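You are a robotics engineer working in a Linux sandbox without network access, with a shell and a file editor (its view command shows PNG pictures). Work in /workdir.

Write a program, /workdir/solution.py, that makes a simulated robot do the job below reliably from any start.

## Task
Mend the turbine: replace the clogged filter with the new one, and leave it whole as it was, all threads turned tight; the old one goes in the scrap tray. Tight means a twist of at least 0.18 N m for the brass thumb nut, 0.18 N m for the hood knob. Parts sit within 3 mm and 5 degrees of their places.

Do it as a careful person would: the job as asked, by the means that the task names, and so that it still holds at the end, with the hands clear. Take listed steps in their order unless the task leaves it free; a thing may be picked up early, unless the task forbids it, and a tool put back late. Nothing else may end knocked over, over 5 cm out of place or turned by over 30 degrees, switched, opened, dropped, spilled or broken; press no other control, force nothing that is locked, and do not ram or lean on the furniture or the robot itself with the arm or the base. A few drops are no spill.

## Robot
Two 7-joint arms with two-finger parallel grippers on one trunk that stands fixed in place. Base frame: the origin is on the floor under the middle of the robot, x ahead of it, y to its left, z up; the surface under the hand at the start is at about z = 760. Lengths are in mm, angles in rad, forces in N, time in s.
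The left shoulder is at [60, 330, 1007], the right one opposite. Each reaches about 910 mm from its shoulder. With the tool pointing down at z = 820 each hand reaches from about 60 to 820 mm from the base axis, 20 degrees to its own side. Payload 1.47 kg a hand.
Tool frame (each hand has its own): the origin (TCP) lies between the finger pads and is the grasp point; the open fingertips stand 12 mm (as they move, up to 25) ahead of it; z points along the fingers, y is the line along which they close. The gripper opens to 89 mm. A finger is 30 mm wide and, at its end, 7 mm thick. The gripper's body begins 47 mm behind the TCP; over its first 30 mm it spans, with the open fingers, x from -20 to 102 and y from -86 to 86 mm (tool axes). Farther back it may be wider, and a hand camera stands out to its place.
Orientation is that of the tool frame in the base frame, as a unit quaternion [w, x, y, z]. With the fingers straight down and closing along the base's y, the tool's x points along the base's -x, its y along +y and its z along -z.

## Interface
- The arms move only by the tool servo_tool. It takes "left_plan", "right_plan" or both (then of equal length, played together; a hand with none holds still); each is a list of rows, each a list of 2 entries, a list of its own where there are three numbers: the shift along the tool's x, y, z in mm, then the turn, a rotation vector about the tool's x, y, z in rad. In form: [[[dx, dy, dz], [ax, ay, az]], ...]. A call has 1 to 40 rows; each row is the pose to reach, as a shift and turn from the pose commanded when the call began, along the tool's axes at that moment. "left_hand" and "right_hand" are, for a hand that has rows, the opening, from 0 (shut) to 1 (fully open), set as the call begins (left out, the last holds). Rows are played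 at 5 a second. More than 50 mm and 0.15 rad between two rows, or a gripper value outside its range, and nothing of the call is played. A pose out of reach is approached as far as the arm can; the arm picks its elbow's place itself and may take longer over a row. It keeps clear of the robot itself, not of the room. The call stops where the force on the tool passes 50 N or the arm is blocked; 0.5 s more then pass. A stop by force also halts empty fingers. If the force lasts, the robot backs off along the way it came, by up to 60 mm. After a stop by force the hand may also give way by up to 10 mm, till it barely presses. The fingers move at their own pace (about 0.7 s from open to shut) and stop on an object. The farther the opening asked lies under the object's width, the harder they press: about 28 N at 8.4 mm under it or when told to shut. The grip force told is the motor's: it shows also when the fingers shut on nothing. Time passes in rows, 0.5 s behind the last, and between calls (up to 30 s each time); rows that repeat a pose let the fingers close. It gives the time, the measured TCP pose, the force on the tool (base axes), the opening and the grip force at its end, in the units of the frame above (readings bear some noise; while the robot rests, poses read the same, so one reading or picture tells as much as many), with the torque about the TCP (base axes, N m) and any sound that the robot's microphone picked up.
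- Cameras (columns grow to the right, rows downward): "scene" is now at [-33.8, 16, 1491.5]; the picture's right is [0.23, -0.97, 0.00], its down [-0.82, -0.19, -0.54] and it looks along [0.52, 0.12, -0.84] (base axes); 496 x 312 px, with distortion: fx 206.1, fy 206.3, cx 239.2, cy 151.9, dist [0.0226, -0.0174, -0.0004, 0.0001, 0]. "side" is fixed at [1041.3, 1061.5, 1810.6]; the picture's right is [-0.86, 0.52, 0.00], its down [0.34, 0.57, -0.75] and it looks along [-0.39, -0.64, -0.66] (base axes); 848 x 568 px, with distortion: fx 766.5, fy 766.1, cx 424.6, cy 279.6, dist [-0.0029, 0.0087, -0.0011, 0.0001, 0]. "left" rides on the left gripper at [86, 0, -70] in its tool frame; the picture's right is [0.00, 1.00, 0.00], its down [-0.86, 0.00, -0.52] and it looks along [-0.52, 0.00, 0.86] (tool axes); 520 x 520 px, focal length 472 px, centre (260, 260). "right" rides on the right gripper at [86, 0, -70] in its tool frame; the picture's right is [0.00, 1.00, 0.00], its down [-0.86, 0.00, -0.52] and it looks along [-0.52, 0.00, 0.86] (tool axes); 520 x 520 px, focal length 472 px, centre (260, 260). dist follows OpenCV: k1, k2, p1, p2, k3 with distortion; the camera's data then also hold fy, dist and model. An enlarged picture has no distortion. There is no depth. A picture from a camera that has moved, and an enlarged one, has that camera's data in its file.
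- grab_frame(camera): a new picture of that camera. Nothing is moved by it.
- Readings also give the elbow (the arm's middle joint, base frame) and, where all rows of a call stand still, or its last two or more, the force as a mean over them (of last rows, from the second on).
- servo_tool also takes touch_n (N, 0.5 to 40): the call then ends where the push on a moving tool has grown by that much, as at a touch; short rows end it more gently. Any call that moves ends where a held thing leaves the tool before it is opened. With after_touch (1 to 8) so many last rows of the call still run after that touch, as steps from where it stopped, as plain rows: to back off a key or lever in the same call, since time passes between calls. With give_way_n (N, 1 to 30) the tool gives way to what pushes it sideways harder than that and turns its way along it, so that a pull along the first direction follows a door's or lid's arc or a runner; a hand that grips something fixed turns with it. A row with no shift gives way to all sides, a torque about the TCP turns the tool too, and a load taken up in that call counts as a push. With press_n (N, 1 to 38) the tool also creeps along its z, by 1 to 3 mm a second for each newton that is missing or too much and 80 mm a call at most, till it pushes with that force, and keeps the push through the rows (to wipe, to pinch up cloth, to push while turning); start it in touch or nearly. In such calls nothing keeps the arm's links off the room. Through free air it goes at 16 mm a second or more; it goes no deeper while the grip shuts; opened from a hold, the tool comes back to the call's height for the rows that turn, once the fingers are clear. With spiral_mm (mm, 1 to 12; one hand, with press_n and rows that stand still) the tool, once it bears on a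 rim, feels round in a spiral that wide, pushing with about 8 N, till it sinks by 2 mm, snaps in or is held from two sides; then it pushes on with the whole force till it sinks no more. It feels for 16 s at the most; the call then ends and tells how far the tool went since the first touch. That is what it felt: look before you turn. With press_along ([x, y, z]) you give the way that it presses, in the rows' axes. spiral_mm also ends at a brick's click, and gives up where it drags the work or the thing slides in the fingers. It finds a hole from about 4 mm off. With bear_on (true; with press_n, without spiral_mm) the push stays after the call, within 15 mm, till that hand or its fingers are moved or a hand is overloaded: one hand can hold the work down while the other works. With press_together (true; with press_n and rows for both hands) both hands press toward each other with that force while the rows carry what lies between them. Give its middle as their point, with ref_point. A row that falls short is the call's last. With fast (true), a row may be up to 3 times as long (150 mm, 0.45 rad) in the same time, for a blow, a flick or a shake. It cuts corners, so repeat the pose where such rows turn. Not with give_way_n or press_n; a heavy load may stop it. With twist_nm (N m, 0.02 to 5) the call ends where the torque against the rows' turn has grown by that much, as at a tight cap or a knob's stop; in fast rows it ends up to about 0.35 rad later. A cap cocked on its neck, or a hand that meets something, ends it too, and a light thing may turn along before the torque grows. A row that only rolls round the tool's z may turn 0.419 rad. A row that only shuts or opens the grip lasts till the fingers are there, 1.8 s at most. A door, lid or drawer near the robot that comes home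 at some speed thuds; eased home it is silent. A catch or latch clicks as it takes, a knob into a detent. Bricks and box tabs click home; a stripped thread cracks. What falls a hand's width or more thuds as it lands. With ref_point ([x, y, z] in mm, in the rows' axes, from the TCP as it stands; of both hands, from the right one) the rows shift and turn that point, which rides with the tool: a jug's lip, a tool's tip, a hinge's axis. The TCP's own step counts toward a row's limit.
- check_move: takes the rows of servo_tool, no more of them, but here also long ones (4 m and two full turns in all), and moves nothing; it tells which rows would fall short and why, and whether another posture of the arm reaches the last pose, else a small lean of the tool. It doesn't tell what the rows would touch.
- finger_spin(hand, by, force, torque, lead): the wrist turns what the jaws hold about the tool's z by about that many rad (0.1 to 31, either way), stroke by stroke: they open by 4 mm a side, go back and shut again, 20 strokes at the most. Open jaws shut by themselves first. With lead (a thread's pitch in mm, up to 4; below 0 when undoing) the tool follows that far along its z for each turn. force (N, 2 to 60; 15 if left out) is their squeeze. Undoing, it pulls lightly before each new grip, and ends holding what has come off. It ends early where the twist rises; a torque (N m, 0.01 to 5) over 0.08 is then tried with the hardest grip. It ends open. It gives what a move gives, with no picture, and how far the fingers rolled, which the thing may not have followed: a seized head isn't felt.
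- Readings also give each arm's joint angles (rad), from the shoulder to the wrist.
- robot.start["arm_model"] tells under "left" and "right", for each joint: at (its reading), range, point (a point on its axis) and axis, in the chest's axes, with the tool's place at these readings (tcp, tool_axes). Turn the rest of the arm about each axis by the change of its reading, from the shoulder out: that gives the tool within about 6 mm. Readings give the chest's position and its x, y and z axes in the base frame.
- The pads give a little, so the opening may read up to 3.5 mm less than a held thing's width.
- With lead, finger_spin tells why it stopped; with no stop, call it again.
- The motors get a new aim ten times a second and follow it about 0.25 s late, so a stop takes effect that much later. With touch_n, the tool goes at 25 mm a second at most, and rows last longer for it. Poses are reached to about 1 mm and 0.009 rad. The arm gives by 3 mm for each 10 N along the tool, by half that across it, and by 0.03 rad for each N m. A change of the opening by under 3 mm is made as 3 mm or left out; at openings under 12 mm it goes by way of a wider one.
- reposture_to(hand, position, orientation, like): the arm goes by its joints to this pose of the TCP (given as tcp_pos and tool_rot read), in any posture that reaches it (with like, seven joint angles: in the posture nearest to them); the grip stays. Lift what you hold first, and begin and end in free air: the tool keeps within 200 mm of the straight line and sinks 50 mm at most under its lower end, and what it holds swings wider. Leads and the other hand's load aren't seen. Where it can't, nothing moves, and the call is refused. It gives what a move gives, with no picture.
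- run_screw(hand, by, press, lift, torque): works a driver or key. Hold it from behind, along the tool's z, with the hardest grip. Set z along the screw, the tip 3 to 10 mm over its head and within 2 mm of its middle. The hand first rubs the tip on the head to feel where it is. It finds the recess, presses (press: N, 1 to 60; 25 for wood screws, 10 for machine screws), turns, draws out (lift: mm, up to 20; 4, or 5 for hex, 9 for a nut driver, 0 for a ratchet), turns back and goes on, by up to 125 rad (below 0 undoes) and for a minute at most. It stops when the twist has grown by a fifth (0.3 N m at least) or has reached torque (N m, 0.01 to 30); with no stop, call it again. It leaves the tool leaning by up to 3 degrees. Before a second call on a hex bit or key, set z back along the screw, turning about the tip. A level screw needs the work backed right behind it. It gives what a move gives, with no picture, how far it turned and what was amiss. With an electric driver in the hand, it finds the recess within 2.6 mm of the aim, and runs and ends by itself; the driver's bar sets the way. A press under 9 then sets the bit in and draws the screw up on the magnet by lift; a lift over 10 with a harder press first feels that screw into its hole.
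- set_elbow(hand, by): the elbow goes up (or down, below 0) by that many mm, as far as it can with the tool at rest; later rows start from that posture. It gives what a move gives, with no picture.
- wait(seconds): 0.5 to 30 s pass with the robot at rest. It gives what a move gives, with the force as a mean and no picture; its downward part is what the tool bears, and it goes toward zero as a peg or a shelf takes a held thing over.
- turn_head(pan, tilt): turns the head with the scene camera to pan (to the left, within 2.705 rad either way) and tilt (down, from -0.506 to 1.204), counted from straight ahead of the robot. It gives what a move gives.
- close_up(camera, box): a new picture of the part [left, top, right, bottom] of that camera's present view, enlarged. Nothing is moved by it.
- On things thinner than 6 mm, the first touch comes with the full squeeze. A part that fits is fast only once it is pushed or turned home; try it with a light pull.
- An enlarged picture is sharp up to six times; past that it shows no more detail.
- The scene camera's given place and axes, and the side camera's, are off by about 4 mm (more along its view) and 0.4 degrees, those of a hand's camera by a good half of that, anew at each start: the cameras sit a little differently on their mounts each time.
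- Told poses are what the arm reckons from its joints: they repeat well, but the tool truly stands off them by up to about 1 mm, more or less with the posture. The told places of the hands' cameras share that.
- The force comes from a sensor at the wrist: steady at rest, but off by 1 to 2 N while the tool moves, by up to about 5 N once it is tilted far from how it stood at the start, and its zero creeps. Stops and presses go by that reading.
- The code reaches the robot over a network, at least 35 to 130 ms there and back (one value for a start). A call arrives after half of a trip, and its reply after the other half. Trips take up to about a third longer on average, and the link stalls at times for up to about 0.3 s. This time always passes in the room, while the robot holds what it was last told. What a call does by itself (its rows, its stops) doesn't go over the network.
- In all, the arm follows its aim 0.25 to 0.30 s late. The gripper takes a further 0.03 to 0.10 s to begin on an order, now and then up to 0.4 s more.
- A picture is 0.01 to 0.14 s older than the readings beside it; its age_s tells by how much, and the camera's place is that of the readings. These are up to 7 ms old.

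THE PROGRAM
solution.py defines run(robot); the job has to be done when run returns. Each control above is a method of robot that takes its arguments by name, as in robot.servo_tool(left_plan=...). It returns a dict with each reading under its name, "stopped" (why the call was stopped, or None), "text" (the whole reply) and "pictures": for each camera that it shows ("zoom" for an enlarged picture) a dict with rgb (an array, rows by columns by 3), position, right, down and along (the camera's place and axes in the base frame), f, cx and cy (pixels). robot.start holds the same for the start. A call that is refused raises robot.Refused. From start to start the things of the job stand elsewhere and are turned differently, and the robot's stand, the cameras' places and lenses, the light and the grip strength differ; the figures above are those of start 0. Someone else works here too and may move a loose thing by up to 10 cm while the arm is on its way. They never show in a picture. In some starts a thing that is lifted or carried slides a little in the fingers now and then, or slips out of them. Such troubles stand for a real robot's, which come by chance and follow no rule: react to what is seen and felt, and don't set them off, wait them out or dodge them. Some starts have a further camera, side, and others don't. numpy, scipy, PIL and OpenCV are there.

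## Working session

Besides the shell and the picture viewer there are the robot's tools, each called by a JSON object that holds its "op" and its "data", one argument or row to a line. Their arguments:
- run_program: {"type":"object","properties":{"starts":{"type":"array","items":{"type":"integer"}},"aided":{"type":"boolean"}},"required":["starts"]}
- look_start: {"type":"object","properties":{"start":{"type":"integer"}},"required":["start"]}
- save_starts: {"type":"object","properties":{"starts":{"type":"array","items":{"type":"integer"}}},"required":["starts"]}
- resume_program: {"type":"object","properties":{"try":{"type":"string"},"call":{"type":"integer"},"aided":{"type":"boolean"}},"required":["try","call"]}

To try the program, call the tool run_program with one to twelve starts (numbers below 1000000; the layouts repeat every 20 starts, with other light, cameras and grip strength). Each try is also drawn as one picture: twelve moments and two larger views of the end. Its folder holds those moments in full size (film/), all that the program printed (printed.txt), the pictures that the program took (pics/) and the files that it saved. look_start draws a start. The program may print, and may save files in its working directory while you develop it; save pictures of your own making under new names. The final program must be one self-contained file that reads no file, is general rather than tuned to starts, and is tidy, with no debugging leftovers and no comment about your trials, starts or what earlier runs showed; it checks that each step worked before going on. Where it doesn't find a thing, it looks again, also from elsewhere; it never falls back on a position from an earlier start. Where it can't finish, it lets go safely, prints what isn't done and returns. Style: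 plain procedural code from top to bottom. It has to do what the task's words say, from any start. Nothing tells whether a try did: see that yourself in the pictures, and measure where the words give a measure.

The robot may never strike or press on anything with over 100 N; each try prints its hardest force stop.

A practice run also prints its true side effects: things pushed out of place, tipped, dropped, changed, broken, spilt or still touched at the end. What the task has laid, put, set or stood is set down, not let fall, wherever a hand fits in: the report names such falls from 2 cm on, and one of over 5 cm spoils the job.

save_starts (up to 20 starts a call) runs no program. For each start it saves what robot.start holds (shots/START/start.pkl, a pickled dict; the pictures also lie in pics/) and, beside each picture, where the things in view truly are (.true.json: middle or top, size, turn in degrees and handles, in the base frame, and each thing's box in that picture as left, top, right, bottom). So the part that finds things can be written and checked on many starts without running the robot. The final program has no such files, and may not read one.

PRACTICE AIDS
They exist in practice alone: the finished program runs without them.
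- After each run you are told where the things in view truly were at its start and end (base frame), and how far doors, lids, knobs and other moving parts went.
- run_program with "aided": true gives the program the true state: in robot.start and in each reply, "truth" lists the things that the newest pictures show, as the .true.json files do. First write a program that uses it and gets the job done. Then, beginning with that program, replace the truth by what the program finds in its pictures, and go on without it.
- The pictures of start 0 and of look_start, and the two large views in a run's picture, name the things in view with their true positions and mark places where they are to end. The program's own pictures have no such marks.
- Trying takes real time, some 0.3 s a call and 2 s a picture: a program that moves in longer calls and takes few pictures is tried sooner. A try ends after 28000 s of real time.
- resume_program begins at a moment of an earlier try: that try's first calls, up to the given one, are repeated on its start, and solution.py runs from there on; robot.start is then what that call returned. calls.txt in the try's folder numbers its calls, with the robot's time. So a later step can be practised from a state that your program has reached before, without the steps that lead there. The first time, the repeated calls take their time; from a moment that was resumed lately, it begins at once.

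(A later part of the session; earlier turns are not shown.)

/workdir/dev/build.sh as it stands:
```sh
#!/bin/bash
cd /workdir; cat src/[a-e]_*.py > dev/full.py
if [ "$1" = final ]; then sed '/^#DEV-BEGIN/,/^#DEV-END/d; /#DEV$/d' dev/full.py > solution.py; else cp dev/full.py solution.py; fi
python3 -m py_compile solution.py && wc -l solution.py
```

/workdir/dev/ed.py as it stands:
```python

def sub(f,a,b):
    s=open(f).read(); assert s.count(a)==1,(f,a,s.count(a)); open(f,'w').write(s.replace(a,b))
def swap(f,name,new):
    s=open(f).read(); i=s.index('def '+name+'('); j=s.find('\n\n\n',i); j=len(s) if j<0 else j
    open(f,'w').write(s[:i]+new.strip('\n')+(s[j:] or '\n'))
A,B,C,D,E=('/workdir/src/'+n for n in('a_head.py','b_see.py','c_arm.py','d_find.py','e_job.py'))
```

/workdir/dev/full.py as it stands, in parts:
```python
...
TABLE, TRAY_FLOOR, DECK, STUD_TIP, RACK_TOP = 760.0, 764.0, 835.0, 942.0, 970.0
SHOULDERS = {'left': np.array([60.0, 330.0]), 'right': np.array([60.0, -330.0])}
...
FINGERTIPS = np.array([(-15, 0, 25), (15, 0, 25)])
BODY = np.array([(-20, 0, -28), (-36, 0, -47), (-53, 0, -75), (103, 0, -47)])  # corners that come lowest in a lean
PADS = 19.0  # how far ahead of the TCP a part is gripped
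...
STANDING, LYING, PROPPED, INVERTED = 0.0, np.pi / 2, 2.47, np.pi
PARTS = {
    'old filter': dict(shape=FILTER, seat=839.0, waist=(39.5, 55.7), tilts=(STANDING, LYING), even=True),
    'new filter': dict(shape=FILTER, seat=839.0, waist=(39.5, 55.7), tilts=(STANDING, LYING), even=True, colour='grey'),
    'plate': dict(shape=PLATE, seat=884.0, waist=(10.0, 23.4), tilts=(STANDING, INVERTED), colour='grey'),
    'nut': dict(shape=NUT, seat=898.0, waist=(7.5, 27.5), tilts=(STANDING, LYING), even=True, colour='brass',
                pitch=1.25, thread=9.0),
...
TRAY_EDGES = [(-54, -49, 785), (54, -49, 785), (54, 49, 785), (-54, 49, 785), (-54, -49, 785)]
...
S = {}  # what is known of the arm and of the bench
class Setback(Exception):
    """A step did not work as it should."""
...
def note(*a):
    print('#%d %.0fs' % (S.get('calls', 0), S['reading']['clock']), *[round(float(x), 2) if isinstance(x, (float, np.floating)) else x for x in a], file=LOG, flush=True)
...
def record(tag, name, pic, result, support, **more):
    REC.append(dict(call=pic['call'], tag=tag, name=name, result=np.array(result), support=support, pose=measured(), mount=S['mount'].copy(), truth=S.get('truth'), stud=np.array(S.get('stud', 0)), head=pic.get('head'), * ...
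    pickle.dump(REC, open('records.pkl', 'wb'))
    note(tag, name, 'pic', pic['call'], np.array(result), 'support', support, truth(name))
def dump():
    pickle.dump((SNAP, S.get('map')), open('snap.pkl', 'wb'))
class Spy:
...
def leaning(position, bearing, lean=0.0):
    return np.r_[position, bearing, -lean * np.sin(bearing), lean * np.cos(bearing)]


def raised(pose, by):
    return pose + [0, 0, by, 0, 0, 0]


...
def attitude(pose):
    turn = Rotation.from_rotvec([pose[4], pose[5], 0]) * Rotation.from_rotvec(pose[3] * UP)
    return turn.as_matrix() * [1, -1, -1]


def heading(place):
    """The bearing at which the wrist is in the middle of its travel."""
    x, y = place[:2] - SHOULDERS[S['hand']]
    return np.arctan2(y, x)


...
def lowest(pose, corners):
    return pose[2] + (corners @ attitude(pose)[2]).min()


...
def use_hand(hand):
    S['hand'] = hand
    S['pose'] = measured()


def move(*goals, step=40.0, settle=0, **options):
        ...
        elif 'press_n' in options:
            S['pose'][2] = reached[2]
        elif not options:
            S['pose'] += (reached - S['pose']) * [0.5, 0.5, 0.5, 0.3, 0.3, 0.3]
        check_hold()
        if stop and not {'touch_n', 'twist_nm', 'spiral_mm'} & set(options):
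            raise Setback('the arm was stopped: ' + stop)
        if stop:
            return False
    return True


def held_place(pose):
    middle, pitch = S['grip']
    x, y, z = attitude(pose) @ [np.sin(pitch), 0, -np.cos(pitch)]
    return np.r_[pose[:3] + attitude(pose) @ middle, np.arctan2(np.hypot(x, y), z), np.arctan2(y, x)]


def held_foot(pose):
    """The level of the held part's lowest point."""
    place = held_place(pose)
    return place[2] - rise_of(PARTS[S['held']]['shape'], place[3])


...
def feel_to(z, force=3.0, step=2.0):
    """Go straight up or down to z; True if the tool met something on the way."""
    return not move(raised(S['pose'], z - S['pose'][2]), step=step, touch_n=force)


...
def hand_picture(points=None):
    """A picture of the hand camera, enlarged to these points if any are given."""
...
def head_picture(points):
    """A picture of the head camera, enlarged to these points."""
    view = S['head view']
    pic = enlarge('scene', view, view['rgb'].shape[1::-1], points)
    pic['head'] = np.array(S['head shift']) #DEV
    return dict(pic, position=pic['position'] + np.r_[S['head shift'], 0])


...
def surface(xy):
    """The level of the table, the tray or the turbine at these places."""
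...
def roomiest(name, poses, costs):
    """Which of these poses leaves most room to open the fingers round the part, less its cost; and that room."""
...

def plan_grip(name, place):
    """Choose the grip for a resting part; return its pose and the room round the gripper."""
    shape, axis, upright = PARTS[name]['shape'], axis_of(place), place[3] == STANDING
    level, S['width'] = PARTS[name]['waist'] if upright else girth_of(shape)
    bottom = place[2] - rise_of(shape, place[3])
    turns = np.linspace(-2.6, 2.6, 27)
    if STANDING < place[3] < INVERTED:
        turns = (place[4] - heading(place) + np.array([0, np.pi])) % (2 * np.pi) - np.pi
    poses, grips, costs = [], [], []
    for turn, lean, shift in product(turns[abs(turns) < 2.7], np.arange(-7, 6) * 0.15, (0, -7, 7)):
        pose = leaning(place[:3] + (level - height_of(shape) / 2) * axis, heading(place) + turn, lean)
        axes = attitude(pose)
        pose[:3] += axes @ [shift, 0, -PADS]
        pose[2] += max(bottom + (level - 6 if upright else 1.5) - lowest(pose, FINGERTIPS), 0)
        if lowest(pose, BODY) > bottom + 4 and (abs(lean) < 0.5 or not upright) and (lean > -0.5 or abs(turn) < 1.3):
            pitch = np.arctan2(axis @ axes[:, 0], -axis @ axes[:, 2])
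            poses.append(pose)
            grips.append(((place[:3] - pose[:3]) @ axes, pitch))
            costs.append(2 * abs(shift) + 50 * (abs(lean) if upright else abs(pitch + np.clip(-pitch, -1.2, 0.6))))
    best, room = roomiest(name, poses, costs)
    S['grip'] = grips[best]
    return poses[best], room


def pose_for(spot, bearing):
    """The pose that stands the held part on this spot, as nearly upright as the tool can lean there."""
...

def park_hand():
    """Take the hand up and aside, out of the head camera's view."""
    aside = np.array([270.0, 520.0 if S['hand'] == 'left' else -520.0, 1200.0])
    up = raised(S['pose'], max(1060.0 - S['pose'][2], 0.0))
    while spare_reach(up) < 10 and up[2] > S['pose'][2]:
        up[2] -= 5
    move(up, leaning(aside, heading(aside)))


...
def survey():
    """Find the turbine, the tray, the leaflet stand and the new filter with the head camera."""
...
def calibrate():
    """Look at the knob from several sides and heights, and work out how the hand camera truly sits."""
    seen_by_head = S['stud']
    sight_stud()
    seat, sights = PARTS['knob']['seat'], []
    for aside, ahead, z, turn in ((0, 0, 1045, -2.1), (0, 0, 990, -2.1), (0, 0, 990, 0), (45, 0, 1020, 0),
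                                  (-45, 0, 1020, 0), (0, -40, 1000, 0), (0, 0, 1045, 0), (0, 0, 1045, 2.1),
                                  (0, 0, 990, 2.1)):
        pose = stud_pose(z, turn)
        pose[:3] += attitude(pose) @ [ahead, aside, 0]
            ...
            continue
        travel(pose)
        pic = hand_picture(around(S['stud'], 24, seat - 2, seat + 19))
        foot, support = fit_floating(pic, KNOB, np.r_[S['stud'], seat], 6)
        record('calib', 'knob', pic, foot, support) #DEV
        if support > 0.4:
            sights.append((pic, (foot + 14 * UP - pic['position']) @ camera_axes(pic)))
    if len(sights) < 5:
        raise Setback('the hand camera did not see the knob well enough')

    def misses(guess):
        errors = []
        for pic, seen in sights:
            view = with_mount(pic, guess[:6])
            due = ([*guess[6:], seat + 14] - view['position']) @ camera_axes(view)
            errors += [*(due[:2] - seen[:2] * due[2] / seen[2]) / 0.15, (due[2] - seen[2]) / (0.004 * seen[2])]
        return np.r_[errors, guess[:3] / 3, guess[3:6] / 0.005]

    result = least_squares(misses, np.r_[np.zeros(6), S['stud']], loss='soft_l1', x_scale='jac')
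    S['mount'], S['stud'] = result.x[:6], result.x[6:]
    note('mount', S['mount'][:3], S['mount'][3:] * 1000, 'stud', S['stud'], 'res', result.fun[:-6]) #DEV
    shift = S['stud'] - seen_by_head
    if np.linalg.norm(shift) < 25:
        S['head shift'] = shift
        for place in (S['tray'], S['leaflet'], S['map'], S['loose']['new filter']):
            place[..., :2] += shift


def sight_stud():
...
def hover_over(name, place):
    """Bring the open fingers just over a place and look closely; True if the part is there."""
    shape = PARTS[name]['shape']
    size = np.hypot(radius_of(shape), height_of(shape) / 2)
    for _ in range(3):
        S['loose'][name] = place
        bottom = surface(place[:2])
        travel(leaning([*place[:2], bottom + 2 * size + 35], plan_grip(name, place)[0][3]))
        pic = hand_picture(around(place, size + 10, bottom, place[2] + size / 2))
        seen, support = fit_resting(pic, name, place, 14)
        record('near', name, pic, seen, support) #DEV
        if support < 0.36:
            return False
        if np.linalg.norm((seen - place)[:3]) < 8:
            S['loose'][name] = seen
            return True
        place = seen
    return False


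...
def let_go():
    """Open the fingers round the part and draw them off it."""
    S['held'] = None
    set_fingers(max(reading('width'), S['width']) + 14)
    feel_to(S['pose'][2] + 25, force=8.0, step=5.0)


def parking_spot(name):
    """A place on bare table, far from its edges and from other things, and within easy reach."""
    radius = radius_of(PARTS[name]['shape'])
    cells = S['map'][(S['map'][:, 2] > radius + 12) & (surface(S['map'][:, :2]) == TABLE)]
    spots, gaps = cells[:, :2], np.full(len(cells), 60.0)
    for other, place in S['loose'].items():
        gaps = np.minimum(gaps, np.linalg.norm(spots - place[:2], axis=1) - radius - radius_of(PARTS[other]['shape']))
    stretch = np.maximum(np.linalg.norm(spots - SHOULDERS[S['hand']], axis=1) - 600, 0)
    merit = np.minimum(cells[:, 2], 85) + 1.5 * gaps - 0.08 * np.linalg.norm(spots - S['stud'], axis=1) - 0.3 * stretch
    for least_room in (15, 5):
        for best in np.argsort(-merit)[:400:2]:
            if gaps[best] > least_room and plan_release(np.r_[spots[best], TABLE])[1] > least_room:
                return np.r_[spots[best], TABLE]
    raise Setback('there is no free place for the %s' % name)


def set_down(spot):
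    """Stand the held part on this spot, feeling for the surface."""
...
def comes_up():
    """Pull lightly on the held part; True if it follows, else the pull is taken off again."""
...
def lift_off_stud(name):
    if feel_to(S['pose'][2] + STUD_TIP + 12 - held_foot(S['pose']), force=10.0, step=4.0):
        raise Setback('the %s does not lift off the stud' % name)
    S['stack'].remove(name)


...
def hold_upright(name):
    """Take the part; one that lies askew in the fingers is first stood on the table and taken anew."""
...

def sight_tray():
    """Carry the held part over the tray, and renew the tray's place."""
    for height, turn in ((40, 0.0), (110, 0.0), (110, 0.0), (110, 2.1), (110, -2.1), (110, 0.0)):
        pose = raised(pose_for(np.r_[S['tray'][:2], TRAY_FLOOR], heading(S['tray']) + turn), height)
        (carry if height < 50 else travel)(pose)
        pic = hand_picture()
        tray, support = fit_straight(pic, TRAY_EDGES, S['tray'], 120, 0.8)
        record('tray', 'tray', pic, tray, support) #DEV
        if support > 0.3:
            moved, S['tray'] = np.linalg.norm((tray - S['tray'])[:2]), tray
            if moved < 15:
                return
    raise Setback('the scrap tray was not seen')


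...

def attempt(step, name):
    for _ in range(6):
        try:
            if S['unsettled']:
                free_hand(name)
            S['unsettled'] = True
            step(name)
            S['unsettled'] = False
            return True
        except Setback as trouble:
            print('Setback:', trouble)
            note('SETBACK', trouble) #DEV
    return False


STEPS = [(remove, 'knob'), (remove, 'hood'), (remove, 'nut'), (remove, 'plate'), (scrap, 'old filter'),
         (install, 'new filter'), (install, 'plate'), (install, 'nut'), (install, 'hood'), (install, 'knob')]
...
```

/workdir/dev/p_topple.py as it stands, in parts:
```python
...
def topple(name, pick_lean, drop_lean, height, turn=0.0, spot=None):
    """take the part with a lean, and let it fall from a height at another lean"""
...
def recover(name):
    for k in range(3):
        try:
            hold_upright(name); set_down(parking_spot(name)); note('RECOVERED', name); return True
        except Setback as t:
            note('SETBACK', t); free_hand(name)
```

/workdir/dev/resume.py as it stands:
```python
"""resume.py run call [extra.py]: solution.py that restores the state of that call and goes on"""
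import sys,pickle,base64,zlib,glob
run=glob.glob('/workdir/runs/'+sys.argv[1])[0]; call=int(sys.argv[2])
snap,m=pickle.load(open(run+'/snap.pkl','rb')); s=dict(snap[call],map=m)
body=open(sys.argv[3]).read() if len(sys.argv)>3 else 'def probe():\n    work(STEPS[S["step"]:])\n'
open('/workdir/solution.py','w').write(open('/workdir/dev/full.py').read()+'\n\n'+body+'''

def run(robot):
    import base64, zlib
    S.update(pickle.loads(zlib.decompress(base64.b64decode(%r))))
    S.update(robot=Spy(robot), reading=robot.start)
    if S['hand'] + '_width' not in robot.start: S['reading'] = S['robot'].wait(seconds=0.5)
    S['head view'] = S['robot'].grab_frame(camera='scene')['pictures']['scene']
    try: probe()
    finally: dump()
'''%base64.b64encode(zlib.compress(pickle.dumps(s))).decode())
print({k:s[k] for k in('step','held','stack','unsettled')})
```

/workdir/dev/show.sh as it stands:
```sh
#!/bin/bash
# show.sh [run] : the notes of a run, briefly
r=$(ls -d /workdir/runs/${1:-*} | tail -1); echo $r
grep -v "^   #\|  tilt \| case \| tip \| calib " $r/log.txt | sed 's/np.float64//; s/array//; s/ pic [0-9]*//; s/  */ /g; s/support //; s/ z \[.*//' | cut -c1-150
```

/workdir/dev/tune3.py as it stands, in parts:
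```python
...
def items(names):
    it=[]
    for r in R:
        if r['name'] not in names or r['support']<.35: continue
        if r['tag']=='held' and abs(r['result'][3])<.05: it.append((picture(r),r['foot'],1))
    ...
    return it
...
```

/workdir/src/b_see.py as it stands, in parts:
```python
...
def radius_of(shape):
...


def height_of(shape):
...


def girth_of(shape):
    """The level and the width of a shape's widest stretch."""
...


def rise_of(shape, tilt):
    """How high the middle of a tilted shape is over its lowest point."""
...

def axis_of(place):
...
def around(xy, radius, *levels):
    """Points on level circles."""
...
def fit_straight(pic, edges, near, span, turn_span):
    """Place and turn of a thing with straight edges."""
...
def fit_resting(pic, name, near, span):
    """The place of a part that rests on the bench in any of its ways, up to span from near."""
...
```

View /workdir/v1.png

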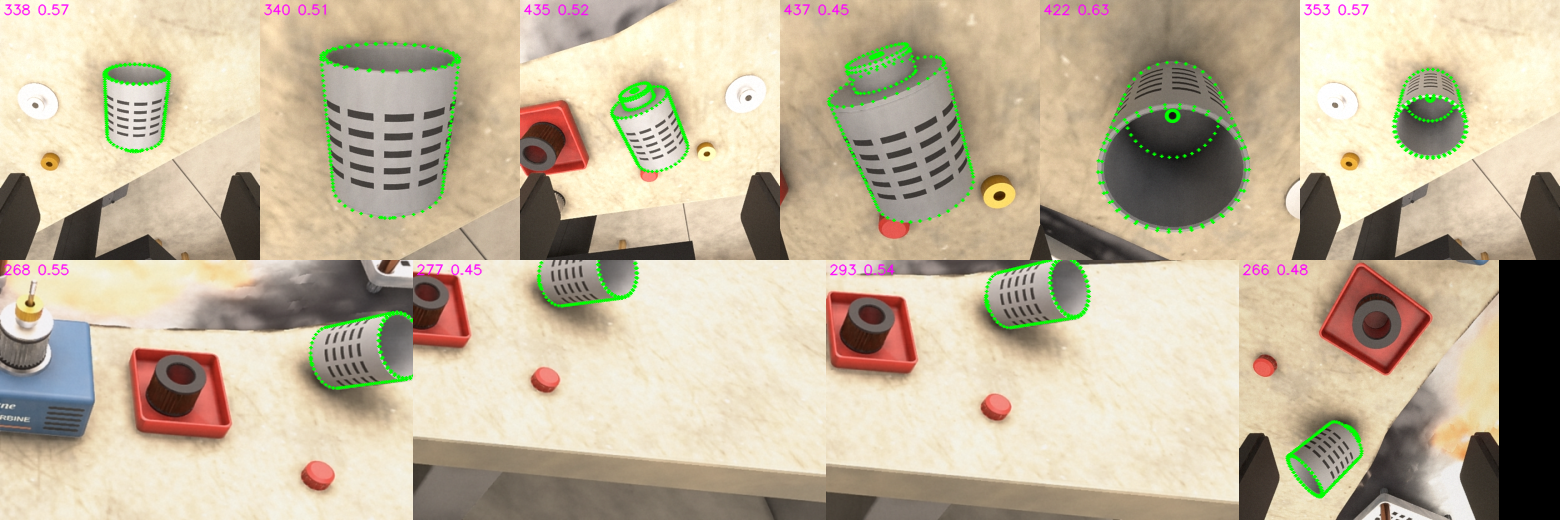

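```bash
cd /workdir; python3 - <<'E'
import sys; sys.path.insert(0,'dev')
from ed import *
sub(D,'''def park_hand():
    """Take the hand up and aside, out of the head camera's view."""
    aside = np.array([270.0, 520.0 if S['hand'] == 'left' else -520.0, 1200.0])
''','''def park(hand):
    """Take the hand up and aside, out of the head camera's view."""
    use_hand(hand)
    aside = np.array([270.0, 520.0 if hand == 'left' else -520.0, 1200.0])
''')
sub(D,"    park_hand()\n","    park(S['hand'])\n")
sub(E,'''    radius = radius_of(PARTS[name]['shape'])
    cells = S['map'][(S['map'][:, 2] > radius + 12) & (surface(S['map'][:, :2]) == TABLE)]
    spots, gaps = cells[:, :2], np.full(len(cells), 60.0)
    for other, place in S['loose'].items():
        gaps = np.minimum(gaps, np.linalg.norm(spots - place[:2], axis=1) - radius - radius_of(PARTS[other]['shape']))
    stretch = np.maximum(np.linalg.norm(spots - SHOULDERS[S['hand']], axis=1) - 600, 0)
    merit = np.minimum(cells[:, 2], 85) + 1.5 * gaps - 0.08 * np.linalg.norm(spots - S['stud'], axis=1) - 0.3 * stretch
''','''    shape = PARTS[name]['shape']
    radius, may_tip = radius_of(shape), abs(S['grip'][1]) > 0.5
    cells = S['map'][(S['map'][:, 2] > radius + 12) & (surface(S['map'][:, :2]) == TABLE)]
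    spots, gaps = cells[:, :2], np.full(len(cells), 60.0 + may_tip * height_of(shape) / 2)
    for other, place in S['loose'].items():
        gaps = np.minimum(gaps, np.linalg.norm(spots - place[:2], axis=1) - radius - radius_of(PARTS[other]['shape']))
    stretch = np.maximum(np.linalg.norm(spots - SHOULDERS[S['hand']], axis=1) - 600, 0)
    merit = np.minimum(cells[:, 2], 85) + 1.5 * gaps - 0.08 * np.linalg.norm(spots - S['stud'], axis=1) - 0.3 * stretch
''')
swap(E,'prepare','''
def find(name):
    """Look the bench over, choose the hand, and sight the turbine with it."""
    for hand in SHOULDERS:
        park(hand)
    survey()
    stretch = {hand: np.linalg.norm(S['stud'] - shoulder) for hand, shoulder in SHOULDERS.items()}
    use_hand('right' if stretch['right'] < max(635, stretch['left']) else 'left')
    if not calibrate():
        raise Setback('the hand camera did not see the %s well enough' % name)
''')
sub(D,'''        raise Setback('the hand camera did not see the knob well enough')
''','''        return False
''')
sub(D,'''            place[..., :2] += shift
''','''            place[..., :2] += shift
    return True
''')
sub(D,'''"""Look at the knob from several sides and heights, and work out how the hand camera truly sits."""''','''"""Work out how the hand camera truly sits from views of the knob; False if too few of them showed it."""''')
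swap(E,'sight_tray','''
def sight_tray():
    """Bring the held part over the tray, and renew the tray's place."""
    for go, height, turn in [(carry, 40, 0.0)] + [(travel, 110, turn) for turn in (0.0, 0.0, 2.1, -2.1, 0.0)]:
        go(raised(pose_for(np.r_[S['tray'][:2], TRAY_FLOOR], heading(S['tray']) + turn), height))
        pic = hand_picture()
        tray, support = fit_straight(pic, TRAY_EDGES, S['tray'], 120, 0.8)
        record('tray', 'tray', pic, tray, support) #DEV
        if support > 0.3:
            moved, S['tray'] = np.linalg.norm((tray - S['tray'])[:2]), tray
            if moved < 15:
                return
    raise Setback('the scrap tray was not seen')
''')
swap(E,'scrap','''
def in_tray(name, pic):
    record('scrapped', name, pic, *fit_resting(pic, name, S['tray'], 25)) #DEV
    return fit_resting(pic, name, S['tray'], 25)[1] > 0.25


def scrap(name):
    hold_upright(name)
    sight_tray()
    set_down(np.r_[S['tray'][:2], TRAY_FLOOR])
    if not in_tray(name, hand_picture()):
        raise Setback('the %s does not rest in the tray' % name)


def check(name):
    """See that the scrapped part is still in the tray; if not, put it back."""
    park(S['hand'])
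    if not in_tray(name, head_picture(around(S['tray'], 90, TABLE, TABLE + 60))):
        scrap(name)
''')
swap(E,'free_hand','''
def put_away(name):
    """Stand on the bench what is still held, unless it is fast on the stud, and take the open fingers clear."""
    if S['held'] and name in S['stack'] and comes_up():
        lift_off_stud(name)
    if S['held'] and name not in S['stack']:
        set_down(parking_spot(name))
    else:
        let_go()


def put_down_here(name):
    """Lower what is still held until it meets something, and take the open fingers clear."""
    if S['held']:
        feel_to(S['pose'][2] + TABLE - 10 - held_foot(S['pose']))
        if name not in S['stack']:
            S['loose'][name] = held_place(S['pose'])
    let_go()


def worked(step, name):
    try:
        step(name)
    except (Setback, S['robot'].Refused) as trouble:
        print('Setback:', trouble)
        note('SETBACK', trouble) #DEV
        return False
    return True


def free_hand(name):
    for way in (put_away, put_away, put_down_here):
        if worked(way, name):
            break
    if name in S['loose'] and np.linalg.norm(S['loose'][name][:2] - S['stud']) < 15:  # it fell back on the stud
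        del S['loose'][name]
        S['stack'].append(name)
''')
swap(E,'attempt','''
def attempt(step, name):
    """Try a step up to six times, freeing the hand after each setback; True once it has worked."""
    for _ in range(6):
        if worked(step, name):
            return True
        free_hand(name)
    return False
''')
s=open(E).read(); i=s.index('STEPS = [')
open(E,'w').write(s[:i]+'''STEPS = [(find, 'turbine'), (remove, 'knob'), (remove, 'hood'), (remove, 'nut'), (remove, 'plate'),
         (scrap, 'old filter'), (install, 'new filter'), (install, 'plate'), (install, 'nut'), (install, 'hood'),
         (install, 'knob'), (check, 'old filter')]


def work(steps):
    for number, (step, name) in enumerate(steps):
        S['step'] = len(STEPS) - len(steps) + number #DEV
        if not attempt(step, name):
            print('Not done:', ', '.join('%s the %s' % (left.__name__, what) for left, what in steps[number:]))
            break
    else:
        print('Done.')
    attempt(park, S['hand'])


def run(robot):
    robot = Spy(robot) #DEV
    S.update(robot=robot, reading=robot.start, held=None, width=0.0, sighted=False, mount=np.zeros(6), loose={},
             stack=['old filter', 'plate', 'nut', 'hood', 'knob'])
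    S['head shift'] = np.zeros(2)
    try: work(STEPS) #DEV
    finally: dump() #DEV
    return #DEV
    work(STEPS)
''')
sub('dev/resume.py',"('step','held','stack','unsettled')","('step','held','stack')")
E
dev/build.sh; cat dev/p_topple.py > /tmp/q.py; cat >> /tmp/q.py <<'E'


def probe():
    T = (.45, -.95, 2)
    spot = np.r_[S['stud'] + [-30, -590], TABLE]
    for name, many in (('hood', [T]), ('hood', [T, (.45, -.5, 2)]), ('nut', [T, T])):
        try:
            for args in many: topple(name, *args, spot=spot)
        except Setback as t: note('PROBE SETBACK', t); free_hand(name)
        if name == 'hood': recover(name)
    work(STEPS[6:])
E
python3 dev/resume.py 025_start43 138 /tmp/q.py
```

```text
1254 solution.py
{'step': 5, 'held': None, 'stack': []}
```

{"op": "resume_program", "data": {
  "try": "025_start43",
  "call": 138,
  "aided": true
}}

```text
start 43: the program ran to its end; ended at 1251 s after 314 calls; force stops 0; side effects: none; picture: runs/032_start43/film.png
truly, at the start (base frame, mm): new filter middle [448.0, -63.0, 782.0], turned 114.0 degrees; filter hood middle [575.0, -80.0, 884.0], turned -90.0 degrees; hood knob middle [575.0, -80.0, 942.0], turned -90.0 degrees; scrap tray top [590.0, -270.0, 764.0], turned -90.0 degrees
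truly, at the end (base frame, mm): new filter middle [575.0, -80.0, 861.0], turned 128.0 degrees; filter plate middle [575.0, -80.0, 891.0], turned -81.0 degrees; filter hood middle [615.0, -432.0, 809.0], turned -60.0 degrees; brass thumb nut middle [638.0, -487.0, 773.0], turned -82.0 degrees; hood knob middle [495.0, -409.0, 768.0], turned 134.0 degrees; clogged filter middle [590.0, -269.0, 786.0], turned -66.0 degrees; scrap tray top [590.0, -270.0, 764.0], turned -90.0 degrees
Setback: there is no room for the fingers round the nut
Setback: there is no room for the fingers round the nut
Setback: there is no room for the fingers round the nut
Setback: there is no room for the fingers round the nut
Setback: there is no room for the fingers round the nut
Setback: there is no room for the fingers round the nut
Not done: install the nut, install the hood, install the knob, check the old filter
```

```bash
cd /workdir; dev/show.sh | grep -v "held\|top \|check\|touch" | head -90
```

```text
/workdir/runs/032_start43
#142 606s far hood [ 617.12 -433.86 809.5 0. 0. ] 0.65 TRUE [615.0, -434.0, 809.0] tilt 0
#144 609s near hood [ 616.86 -434.03 809.5 0. 0. ] 0.6 TRUE [615.0, -434.0, 809.0] tilt 0
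#145 612s topple room 31.26
#154 640s TOPPLED hood
#157 644s far hood [ 546.98 -676.14 797.5 1.57 2.54] 0.55 TRUE [546.0, -676.0, 798.0] tilt 90
#159 653s near hood [ 546.98 -676.32 797.5 1.57 2.54] 0.51 TRUE [546.0, -676.0, 798.0] tilt 90
#159 653s grip pose hood [ 539.49 -671.22 806.95 -0.6 -0.59 -0.87] (([-3.69, -0. , 12.56]), (-0.5207963267948964)) room 41.72
#167 678s set down hood [ 484.11 -697.36 760. ] dz 0.14 tilt 0.0
#172 684s far hood [ 486.82 -698.83 809.5 0. 0. ] 0.66 TRUE [485.0, -698.0, 809.0] tilt 0
#174 686s near hood [ 486.91 -698.83 809.5 0. 0. ] 0.61 TRUE [485.0, -698.0, 809.0] tilt 0
#174 686s grip pose hood [ 486.91 -698.83 870. -0.71 0. 0. ] (([ 0. , 0. , 60.5]), (0.0)) room 138.31
#183 705s set down hood [ 616.11 -433.36 760. ] dz 0.2 tilt 0.0
#185 708s RECOVERED hood
#188 712s far hood [ 616.74 -432.51 809.5 0. 0. ] 0.66 TRUE [615.0, -432.0, 809.0] tilt 0
#190 714s near hood [ 616.3 -432.6 809.5 0. 0. ] 0.6 TRUE [615.0, -432.0, 809.0] tilt 0
#191 716s topple room 31.5
#200 744s TOPPLED hood
#203 748s far hood [ 552.14 -665.59 797.5 1.57 2.51] 0.56 TRUE [550.0, -665.0, 798.0] tilt 90
#205 758s near hood [ 551.61 -665.77 797.5 1.57 2.52] 0.52 TRUE [550.0, -665.0, 798.0] tilt 90
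#206 760s topple room 2.31
#215 788s TOPPLED hood
#218 791s far hood [ 548.15 -676.84 810.54 2.47 2.41] 0.55 TRUE [546.0, -676.0, 810.0] tilt 142
#220 800s near hood [ 547.63 -676.49 810.54 2.47 2.44] 0.55 TRUE [546.0, -676.0, 810.0] tilt 142
#220 800s grip pose hood [ 538.54 -668.87 825.81 -0.7 -0.67 -0.8 ] (([-7.34, 0. , 17.88]), (-1.42)) room 55.81
#228 824s set down hood [ 484.11 -697.36 760. ] dz 0.13 tilt 0.67
#233 832s far hood [ 491.11 -671.36 797.5 1.57 1.41] 0.49 TRUE [490.0, -671.0, 798.0] tilt 90
#235 840s near hood [ 491.11 -671.36 797.5 1.57 1.43] 0.52 TRUE [490.0, -671.0, 798.0] tilt 90
#235 840s grip pose hood [ 492.43 -662.4 806.95 -1.72 -1.04 0.15] (([-3.69, -0. , 12.56]), (-0.5207963267948962)) room 49.24
#243 865s set down hood [ 484.11 -697.36 760. ] dz 0.84 tilt 0.0
#248 871s far hood [ 486.29 -697.9 809.5 0. 0. ] 0.66 TRUE [485.0, -697.0, 809.0] tilt 0
#250 873s near hood [ 486.12 -698.51 809.5 0. 0. ] 0.58 TRUE [485.0, -697.0, 809.0] tilt 0
#250 873s grip pose hood [ 486.12 -698.51 870. -0.71 0. 0. ] (([ 0. , 0. , 60.5]), (0.0)) room 139.07
#259 894s set down hood [ 616.11 -433.36 760. ] dz 0.32 tilt 0.0
#261 896s RECOVERED hood
#264 900s far nut [ 520.84 -505.11 766.4 0. 0. ] 0.78 TRUE [519.0, -505.0, 766.0] tilt 0
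#266 903s near nut [ 520.81 -505.26 766.4 0. 0. ] 0.76 TRUE [519.0, -505.0, 766.0] tilt 0
#267 904s topple room 32.0
#276 930s TOPPLED nut
#279 934s far nut [ 545.26 -673.58 773.6 1.57 -0.62] 0.63 TRUE [543.0, -673.0, 773.0] tilt 90
#281 937s near nut [ 544.45 -673.53 773.6 1.57 -0.61] 0.62 TRUE [543.0, -673.0, 773.0] tilt 90
#282 940s topple room 58.59
#288 962s PROBE SETBACK the nut slipped from the fingers
#298 978s far new filter [448.91 -63.22 782.5 0. 0. ] 0.74 TRUE [448.0, -63.0, 782.0] tilt 0
#300 980s near new filter [449.13 -63.13 782.5 0. 0. ] 0.69 TRUE [448.0, -63.0, 782.0] tilt 0
#300 980s grip pose new filter [449.13 -63.13 818.5 0.2 -0. 0. ] (([ 0., 0., 36.]), (0.0)) room 27.93
#323 1024s far plate [ 604.61 -565.6 767. 0. 0. ] 0.48 TRUE [604.0, -565.0, 767.0] tilt 0
#325 1027s near plate [ 605.13 -565.43 767. 0. 0. ] 0.68 TRUE [604.0, -565.0, 767.0] tilt 0
#325 1027s grip pose plate [ 605.13 -565.43 789. -0.61 0. 0. ] (([ 0., 0., 22.]), (0.0)) room 27.81
#347 1073s far nut [ 408.59 -810.55 766.4 0. 0. ] 0.0 TRUE [638.0, -487.0, 773.0] tilt 90
#350 1075s far nut [ 408.59 -810.55 766.4 0. 0. ] 0.0 TRUE [638.0, -487.0, 773.0] tilt 90
#353 1081s far nut [ 408.59 -810.55 766.4 0. 0. ] 0.0 TRUE [638.0, -487.0, 773.0] tilt 90
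#356 1090s far nut [ 408.59 -810.55 766.4 0. 0. ] 0.0 TRUE [638.0, -487.0, 773.0] tilt 90
#358 1094s scan nut [ 413.09 -233.54 766.4 0. 0. ] 0.0 TRUE [638.0, -487.0, 773.0] tilt 90
#359 1094s scan nut [ 413.09 -473.54 766.4 0. 0. ] 0.0 TRUE [638.0, -487.0, 773.0] tilt 90
#360 1094s scan nut [413.09 6.46 766.4 0. 0. ] 0.0 TRUE [638.0, -487.0, 773.0] tilt 90
#361 1094s scan nut [ 636.13 -502.74 773.6 1.57 2.05] 0.02 TRUE [638.0, -487.0, 773.0] tilt 90
#362 1094s scan nut [ 413.09 -953.54 766.4 0. 0. ] 0.0 TRUE [638.0, -487.0, 773.0] tilt 90
#365 1102s far nut [ 428.39 -218.24 766.4 0. 0. ] 0.0 TRUE [638.0, -487.0, 773.0] tilt 90
#368 1108s far nut [ 428.39 -218.24 766.4 0. 0. ] 0.0 TRUE [638.0, -487.0, 773.0] tilt 90
#371 1114s far nut [ 428.39 -458.24 766.4 0. 0. ] 0.0 TRUE [638.0, -487.0, 773.0] tilt 90
#374 1120s far nut [ 428.39 -458.24 766.4 0. 0. ] 0.0 TRUE [638.0, -487.0, 773.0] tilt 90
#377 1125s far nut [656.02 53.72 773.6 1.57 1.21] 0.5 TRUE [638.0, -487.0, 773.0] tilt 90
#379 1128s near nut [638.56 36.26 766.4 0. 0. ] 0.0 TRUE [638.0, -487.0, 773.0] tilt 90
#382 1130s far nut [591.93 89.76 773.6 1.57 -3.26] 0.45 TRUE [638.0, -487.0, 773.0] tilt 90
#384 1134s near nut [574.47 72.3 766.4 0. 0. ] 0.0 TRUE [638.0, -487.0, 773.0] tilt 90
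#387 1142s far nut [ 640.55 -494.58 773.6 1.57 3.3 ] 0.48 TRUE [638.0, -487.0, 773.0] tilt 90
#389 1145s near nut [ 639.91 -486.93 773.6 1.57 3.28] 0.61 TRUE [638.0, -487.0, 773.0] tilt 90
#389 1145s grip pose nut [ 623.59 -489.24 786.95 0.14 0.15 -1.04] (([-3.38, -0. , 20.94]), (-0.5207963267948965)) room 0.0
#389 1145s SETBACK there is no room for the fingers round the nut
#399 1162s far nut [ 640.25 -486.59 773.6 1.57 -3.02] 0.58 TRUE [638.0, -487.0, 773.0] tilt 90
#401 1165s near nut [ 639.91 -487.02 773.6 1.57 -3. ] 0.65 TRUE [638.0, -487.0, 773.0] tilt 90
#401 1165s grip pose nut [ 623.59 -489.29 786.95 0.14 0.14 -1.04] (([-3.38, -0. , 20.94]), (-0.5207963267948965)) room 0.0
#401 1165s SETBACK there is no room for the fingers round the nut
#411 1182s far nut [ 640.25 -486.68 773.6 1.57 -3.05] 0.56 TRUE [638.0, -487.0, 773.0] tilt 90
#413 1185s near nut [ 640. -487.19 773.6 1.57 -3. ] 0.64 TRUE [638.0, -487.0, 773.0] tilt 90
#413 1185s grip pose nut [ 623.67 -489.46 786.95 0.14 0.14 -1.04] (([-3.38, -0. , 20.94]), (-0.5207963267948965)) room 0.0
#413 1185s SETBACK there is no room for the fingers round the nut
#423 1202s far nut [ 640. -487.19 773.6 1.57 3.27] 0.59 TRUE [638.0, -487.0, 773.0] tilt 90
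#425 1205s near nut [ 640.04 -487.02 773.6 1.57 -3. ] 0.64 TRUE [638.0, -487.0, 773.0] tilt 90
#425 1205s grip pose nut [ 623.72 -489.34 786.95 0.14 0.15 -1.04] (([-3.38, -0. , 20.94]), (-0.5207963267948965)) room 0.0
#425 1205s SETBACK there is no room for the fingers round the nut
#435 1222s far nut [ 639.7 -487.02 773.6 1.57 -3.02] 0.57 TRUE [638.0, -487.0, 773.0] tilt 90
#437 1224s near nut [ 640.04 -486.85 773.6 1.57 3.29] 0.64 TRUE [638.0, -487.0, 773.0] tilt 90
#437 1224s grip pose nut [ 623.73 -489.21 786.95 0.14 0.15 -1.04] (([-3.38, 0. , 20.94]), (-0.5207963267948963)) room 0.0
#437 1224s SETBACK there is no room for the fingers round the nut
#447 1242s far nut [ 640.38 -486.51 773.6 1.57 -3.02] 0.59 TRUE [638.0, -487.0, 773.0] tilt 90
#449 1244s near nut [ 639.87 -486.98 773.6 1.57 3.28] 0.65 TRUE [638.0, -487.0, 773.0] tilt 90
#449 1244s grip pose nut [ 623.54 -489.23 786.95 0.14 0.14 -1.04] (([-3.38, -0. , 20.94]), (-0.5207963267948963)) room 0.0
#449 1244s SETBACK there is no room for the fingers round the nut
```

View /workdir/runs/032_start43/film.png

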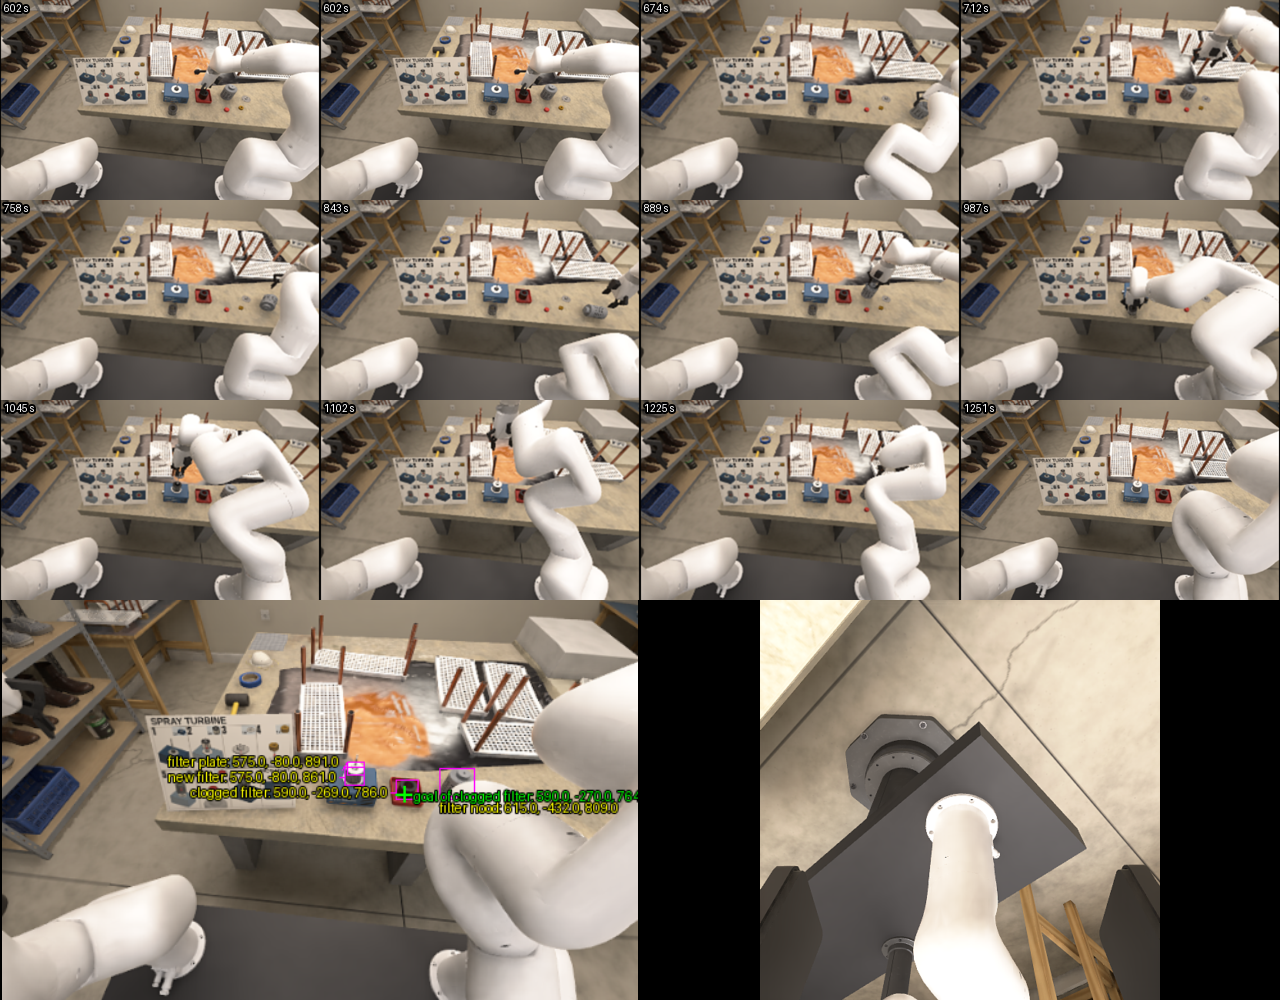

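```bash
cd /workdir; python3 - <<'E'
import sys; sys.path.insert(0,'dev')
from ed import *
swap(C,'plan_grip','''
def plan_grip(name, place, endwise=False):
    """Choose the grip for a resting part; return its pose and the room round the gripper.

    A lying part that is hemmed in is taken endwise, by its faces, so that it can be laid somewhere else."""
    shape, axis, upright = PARTS[name]['shape'], axis_of(place), place[3] == STANDING
    height, bottom = height_of(shape), place[2] - rise_of(shape, place[3])
    level, S['width'] = (height / 2, height) if endwise else PARTS[name]['waist'] if upright else girth_of(shape)
    turns = np.linspace(-2.6, 2.6, 27)
    if STANDING < place[3] < INVERTED:
        turns = (place[4] - heading(place) + np.array([0, np.pi]) + endwise * np.pi / 2) % (2 * np.pi) - np.pi
    poses, grips, costs = [], [], []
    for turn, lean, shift in product(turns[abs(turns) < 2.7], np.arange(-7, 6) * 0.15, (0, -7, 7)):
        pose = leaning(place[:3] + (level - height / 2) * axis, heading(place) + turn, lean)
        axes = attitude(pose)
        pose[:3] += axes @ [shift, 0, -PADS]
        pose[2] += max(bottom + (level - 6 if upright else 1.5) - lowest(pose, FINGERTIPS), 0)
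        if lowest(pose, BODY) > bottom + 4 and (abs(lean) < 0.5 or not upright) and (lean > -0.5 or abs(turn) < 1.3):
            pitch = -0.55 if endwise else np.arctan2(axis @ axes[:, 0], -axis @ axes[:, 2])
            askew = abs(lean) if upright or endwise else abs(pitch + np.clip(-pitch, -1.2, 0.6))
            poses.append(pose)
            grips.append(((place[:3] - pose[:3]) @ axes, pitch))
            costs.append(2 * abs(shift) + 50 * askew)
    best, room = roomiest(name, poses, costs)
    if room < 1.5 and place[3] == LYING and height < 70 and not endwise:
        return plan_grip(name, place, endwise=True)
    S['grip'] = grips[best]
    return poses[best], room
''')
E
dev/build.sh; head -3 runs/032_start43/calls.txt; tail -3 runs/032_start43/calls.txt; grep -n "^ *#39[0-9]" runs/032_start43/log.txt | cut -c1-140 | head -20; sed -n 388,396p runs/032_start43/calls.txt
```

```text
1259 solution.py
1 6.5 s servo_tool
2 12.9 s servo_tool
3 14.2 s turn_head
450 1246.2 s servo_tool
451 1248.0 s servo_tool
452 1251.2 s servo_tool
374:   #390 1147s servo  [640.1, -494.5, 937.1] j7 -0.82 F [-0.4, -0.8, -0.5] Tz 0.03 w 88.8  
375:   #391 1148s servo {'touch_n': 8.0} [639.6, -494.7, 961.9] j7 -0.80 F [-0.2, -1.0, -0.6] Tz 0.02 w 88.8  
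376:   #392 1149s servo  [639.5, -494.7, 961.9] j7 -0.80 F [-0.2, -1.0, -0.7] Tz 0.03 w 88.8  
377:   #393 1154s servo  [575.6, -80.4, 1045.1] j7 -0.33 F [-0.3, -0.9, -0.5] Tz 0.03 w 88.8  
378:#394 1154s case case pic 394 [577.21 -79.79  -0.  ] support 0.71 TRUE [575.0, -73.0, 851.0] tilt 0 z [760.0, 942.0]
379:   #395 1156s servo  [577.2, -79.8, 995.0] j7 -0.34 F [-0.5, -0.9, -0.4] Tz 0.03 w 88.8  
380:#396 1156s tip tip pic 396 [576.3  -80.28 942.  ] support 0.55 
381:   #397 1157s servo  [577.3, -79.9, 995.2] j7 -0.34 F [-0.4, -1.0, -0.5] Tz 0.03 w 88.8  
382:   #398 1162s servo  [694.0, -501.5, 1007.2] j7 -0.27 F [-0.4, -0.8, -0.6] Tz 0.03 w 88.8  
383:#399 1162s       tilt 0.0 [ 637.24 -485.72    0.  ] 0.35
384:#399 1162s       tilt 1.57 [ 640.25 -486.59   -3.02] 0.58
385:#399 1162s far nut pic 399 [ 640.25 -486.59  773.6     1.57   -3.02] support 0.58 TRUE [638.0, -487.0, 773.0] tilt 90 z [756.0, 791.0]
388 1145.0 s servo_tool
389 1145.1 s close_up
390 1146.7 s servo_tool
391 1148.5 s servo_tool
392 1149.3 s servo_tool
393 1154.0 s servo_tool
394 1154.1 s grab_frame
395 1156.2 s servo_tool
396 1156.3 s close_up
```

```bash
cd /workdir; python3 dev/resume.py 032_start43 392
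```

```text
{'step': 8, 'held': None, 'stack': ['new filter', 'plate']}
```

{"op": "resume_program", "data": {
  "try": "032_start43",
  "call": 392,
  "aided": true
}}

```text
start 43: the program ran to its end; ended at 1847 s after 161 calls; force stops 3, the hardest at 67 N; side effects: st filter on the floor; picture: runs/033_start43/film.png
truly, at the start (base frame, mm): new filter middle [448.0, -63.0, 782.0], turned 114.0 degrees; filter hood middle [575.0, -80.0, 884.0], turned -90.0 degrees; hood knob middle [575.0, -80.0, 942.0], turned -90.0 degrees; scrap tray top [590.0, -270.0, 764.0], turned -90.0 degrees
truly, at the end (base frame, mm): new filter middle [378.0, 23.0, 22.0], turned 35.0 degrees; filter plate middle [604.0, -565.0, 767.0], turned -141.0 degrees; filter hood middle [575.0, -80.0, 884.0], turned -58.0 degrees; hood knob middle [575.0, -80.0, 942.0], turned -70.0 degrees; clogged filter middle [590.0, -269.0, 786.0], turned -66.0 degrees; scrap tray top [590.0, -270.0, 764.0], turned -90.0 degrees
Setback: the hood does not go down the stud
Done.
```

```bash
cd /workdir; dev/show.sh | grep -v "held\|top \|check" | head -70
```

```text
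/workdir/runs/033_start43
#401 1154s far nut [ 525.04 -499.8 766.4 0. 0. ] 0.61 TRUE [523.0, -499.0, 766.0] tilt 0
#403 1159s near nut [ 524.8 -499.62 766.4 0. 0. ] 0.77 TRUE [523.0, -499.0, 766.0] tilt 0
#403 1159s grip pose nut [ 524.8 -499.62 786.5 -2.15 0. -0. ] (([ 0. , 0. , 20.1]), (0.0)) room 28.13
#414 1185s touch nut True dz -0.03 [-0.2 0.11]
#421 1335s tight nut dz 0.6
#433 1351s far hood [ 648.78 -533.78 809.5 0. 0. ] 0.25 TRUE [423.0, -735.0, 809.0] tilt 0
#435 1364s near hood [ 664.01 -518.82 797.5 1.57 1.77] 0.24 TRUE [423.0, -735.0, 809.0] tilt 0
#438 1372s far hood [ 648.61 -534.11 809.5 0. 0. ] 0.25 TRUE [423.0, -735.0, 809.0] tilt 0
#440 1384s near hood [ 665.33 -523.26 797.5 1.57 1.79] 0.23 TRUE [423.0, -735.0, 809.0] tilt 0
#443 1395s far hood [ 595.21 -489.08 809.5 0. 0. ] 0.27 TRUE [423.0, -735.0, 809.0] tilt 0
#445 1408s near hood [ 591.8 -488.99 797.5 1.57 -1.26] 0.19 TRUE [423.0, -735.0, 809.0] tilt 0
#448 1415s far hood [ 581.98 -557.89 809.5 0. 0. ] 0.31 TRUE [423.0, -735.0, 809.0] tilt 0
#450 1426s near hood [ 587.76 -574.51 797.5 1.57 0.22] 0.16 TRUE [423.0, -735.0, 809.0] tilt 0
#452 1432s scan hood [614.56 49.52 797.5 1.57 -1.59] 0.33 TRUE [423.0, -735.0, 809.0] tilt 0
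#453 1432s scan hood [ 542.37 -333.92 797.5 1.57 1.11] 0.28 TRUE [423.0, -735.0, 809.0] tilt 0
#454 1432s scan hood [690.96 183.11 797.5 1.57 -1.4 ] 0.38 TRUE [423.0, -735.0, 809.0] tilt 0
#455 1432s scan hood [ 527.44 -502.74 809.5 0. 0. ] 0.25 TRUE [423.0, -735.0, 809.0] tilt 0
#456 1432s scan hood [ 416.95 -742.07 809.5 0. 0. ] 0.46 TRUE [423.0, -735.0, 809.0] tilt 0
#459 1489s far hood [ 424.48 -735.37 809.5 0. 0. ] 0.67 TRUE [423.0, -735.0, 809.0] tilt 0
#461 1492s near hood [ 424.48 -735.46 809.5 0. 0. ] 0.61 TRUE [423.0, -735.0, 809.0] tilt 0
#461 1492s grip pose hood [ 424.48 -735.46 870. -0.84 0. 0. ] (([ 0. , 0. , 60.5]), (0.0)) room 156.41
#473 1526s touch hood True dz 4.36 [ 0.25 -0.13]
#476 1546s touch hood True dz 4.56 [-0.55 -1.03]
#479 1565s touch hood True dz 4.06 [-0.35 0.27]
#481 1573s SETBACK the hood does not go down the stud
#487 1594s set down hood [ 616.11 -433.36 760. ] dz 0.55 tilt 0.0
#497 1609s far hood [ 616.39 -433.76 809.5 0. 0. ] 0.66 TRUE [615.0, -433.0, 809.0] tilt 0
#499 1612s near hood [ 616.12 -433.85 809.5 0. 0. ] 0.6 TRUE [615.0, -433.0, 809.0] tilt 0
#499 1612s grip pose hood [ 616.12 -433.85 870. -0.78 0. 0. ] (([ 0. , 0. , 60.5]), (0.0)) room 26.05
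#510 1644s touch hood True dz 0.58 [0.22 0.54]
#522 1659s far knob [ 496.9 -409.36 768.5 0. 0. ] 0.74 TRUE [495.0, -409.0, 768.0] tilt 0
#524 1662s near knob [ 496.54 -409.39 768.5 0. 0. ] 0.68 TRUE [495.0, -409.0, 768.0] tilt 0
#524 1662s grip pose knob [ 496.54 -409.39 787. -0.18 0. 0. ] (([ 0. , 0. , 18.5]), (0.0)) room 46.47
#534 1682s touch knob True dz -0.21 [ 0.28 -0.06]
#541 1831s tight knob dz 0.9
#552 1846s scrapped old filter [ 589.84 -271.94 786.5 0. 0. ] 0.75 TRUE [590.0, -269.0, 786.0] tilt 0
```

```bash
cd /workdir; cat dev/p_topple.py > /tmp/q.py; cat >> /tmp/q.py <<'E'


def probe():
    global plan_grip, pick_up
    plain, plain_pick, used = plan_grip, pick_up, set()
    def forced(name, place, endwise=False):
        if place[3] == LYING and name not in used: return plain(name, place, True)
        return plain(name, place, endwise)
    def picked(name):
        plain_pick(name)
        if S['grip'][1] == -0.55: used.add(name); note('ENDWISE', name)
    T = (.45, -.95, 2)
    spot = np.r_[S['stud'] + [-30, -590], TABLE]
    for name in ('knob', 'new filter'):
        try: topple(name, *T, spot=spot)
        except Setback as t: note('PROBE SETBACK', t); free_hand(name)
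        plan_grip, pick_up = forced, picked
        recover(name)
        plan_grip, pick_up = plain, plain_pick
    plan_grip, pick_up = forced, picked
    S['loose']['nut'][3] = np.pi
    work(STEPS[6:])
E
python3 dev/resume.py 025_start43 138 /tmp/q.py
```

```text
{'step': 5, 'held': None, 'stack': []}
```

{"op": "resume_program", "data": {
  "try": "025_start43",
  "call": 138,
  "aided": true
}}

```text
start 43: the program ran to its end; ended at 1557 s after 340 calls; force stops 0; side effects: none; picture: runs/034_start43/film.png
truly, at the start (base frame, mm): new filter middle [448.0, -63.0, 782.0], turned 114.0 degrees; filter hood middle [575.0, -80.0, 884.0], turned -90.0 degrees; hood knob middle [575.0, -80.0, 942.0], turned -90.0 degrees; scrap tray top [590.0, -270.0, 764.0], turned -90.0 degrees
truly, at the end (base frame, mm): new filter middle [575.0, -80.0, 861.0], turned -119.0 degrees; filter hood middle [575.0, -80.0, 884.0], turned -84.0 degrees; hood knob middle [575.0, -80.0, 942.0], turned -138.0 degrees; clogged filter middle [590.0, -269.0, 786.0], turned -66.0 degrees; scrap tray top [590.0, -270.0, 764.0], turned -90.0 degrees
Setback: the new filter did not come to stand
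Setback: the new filter did not come to stand
Setback: the new filter slipped from the fingers
Done.
```

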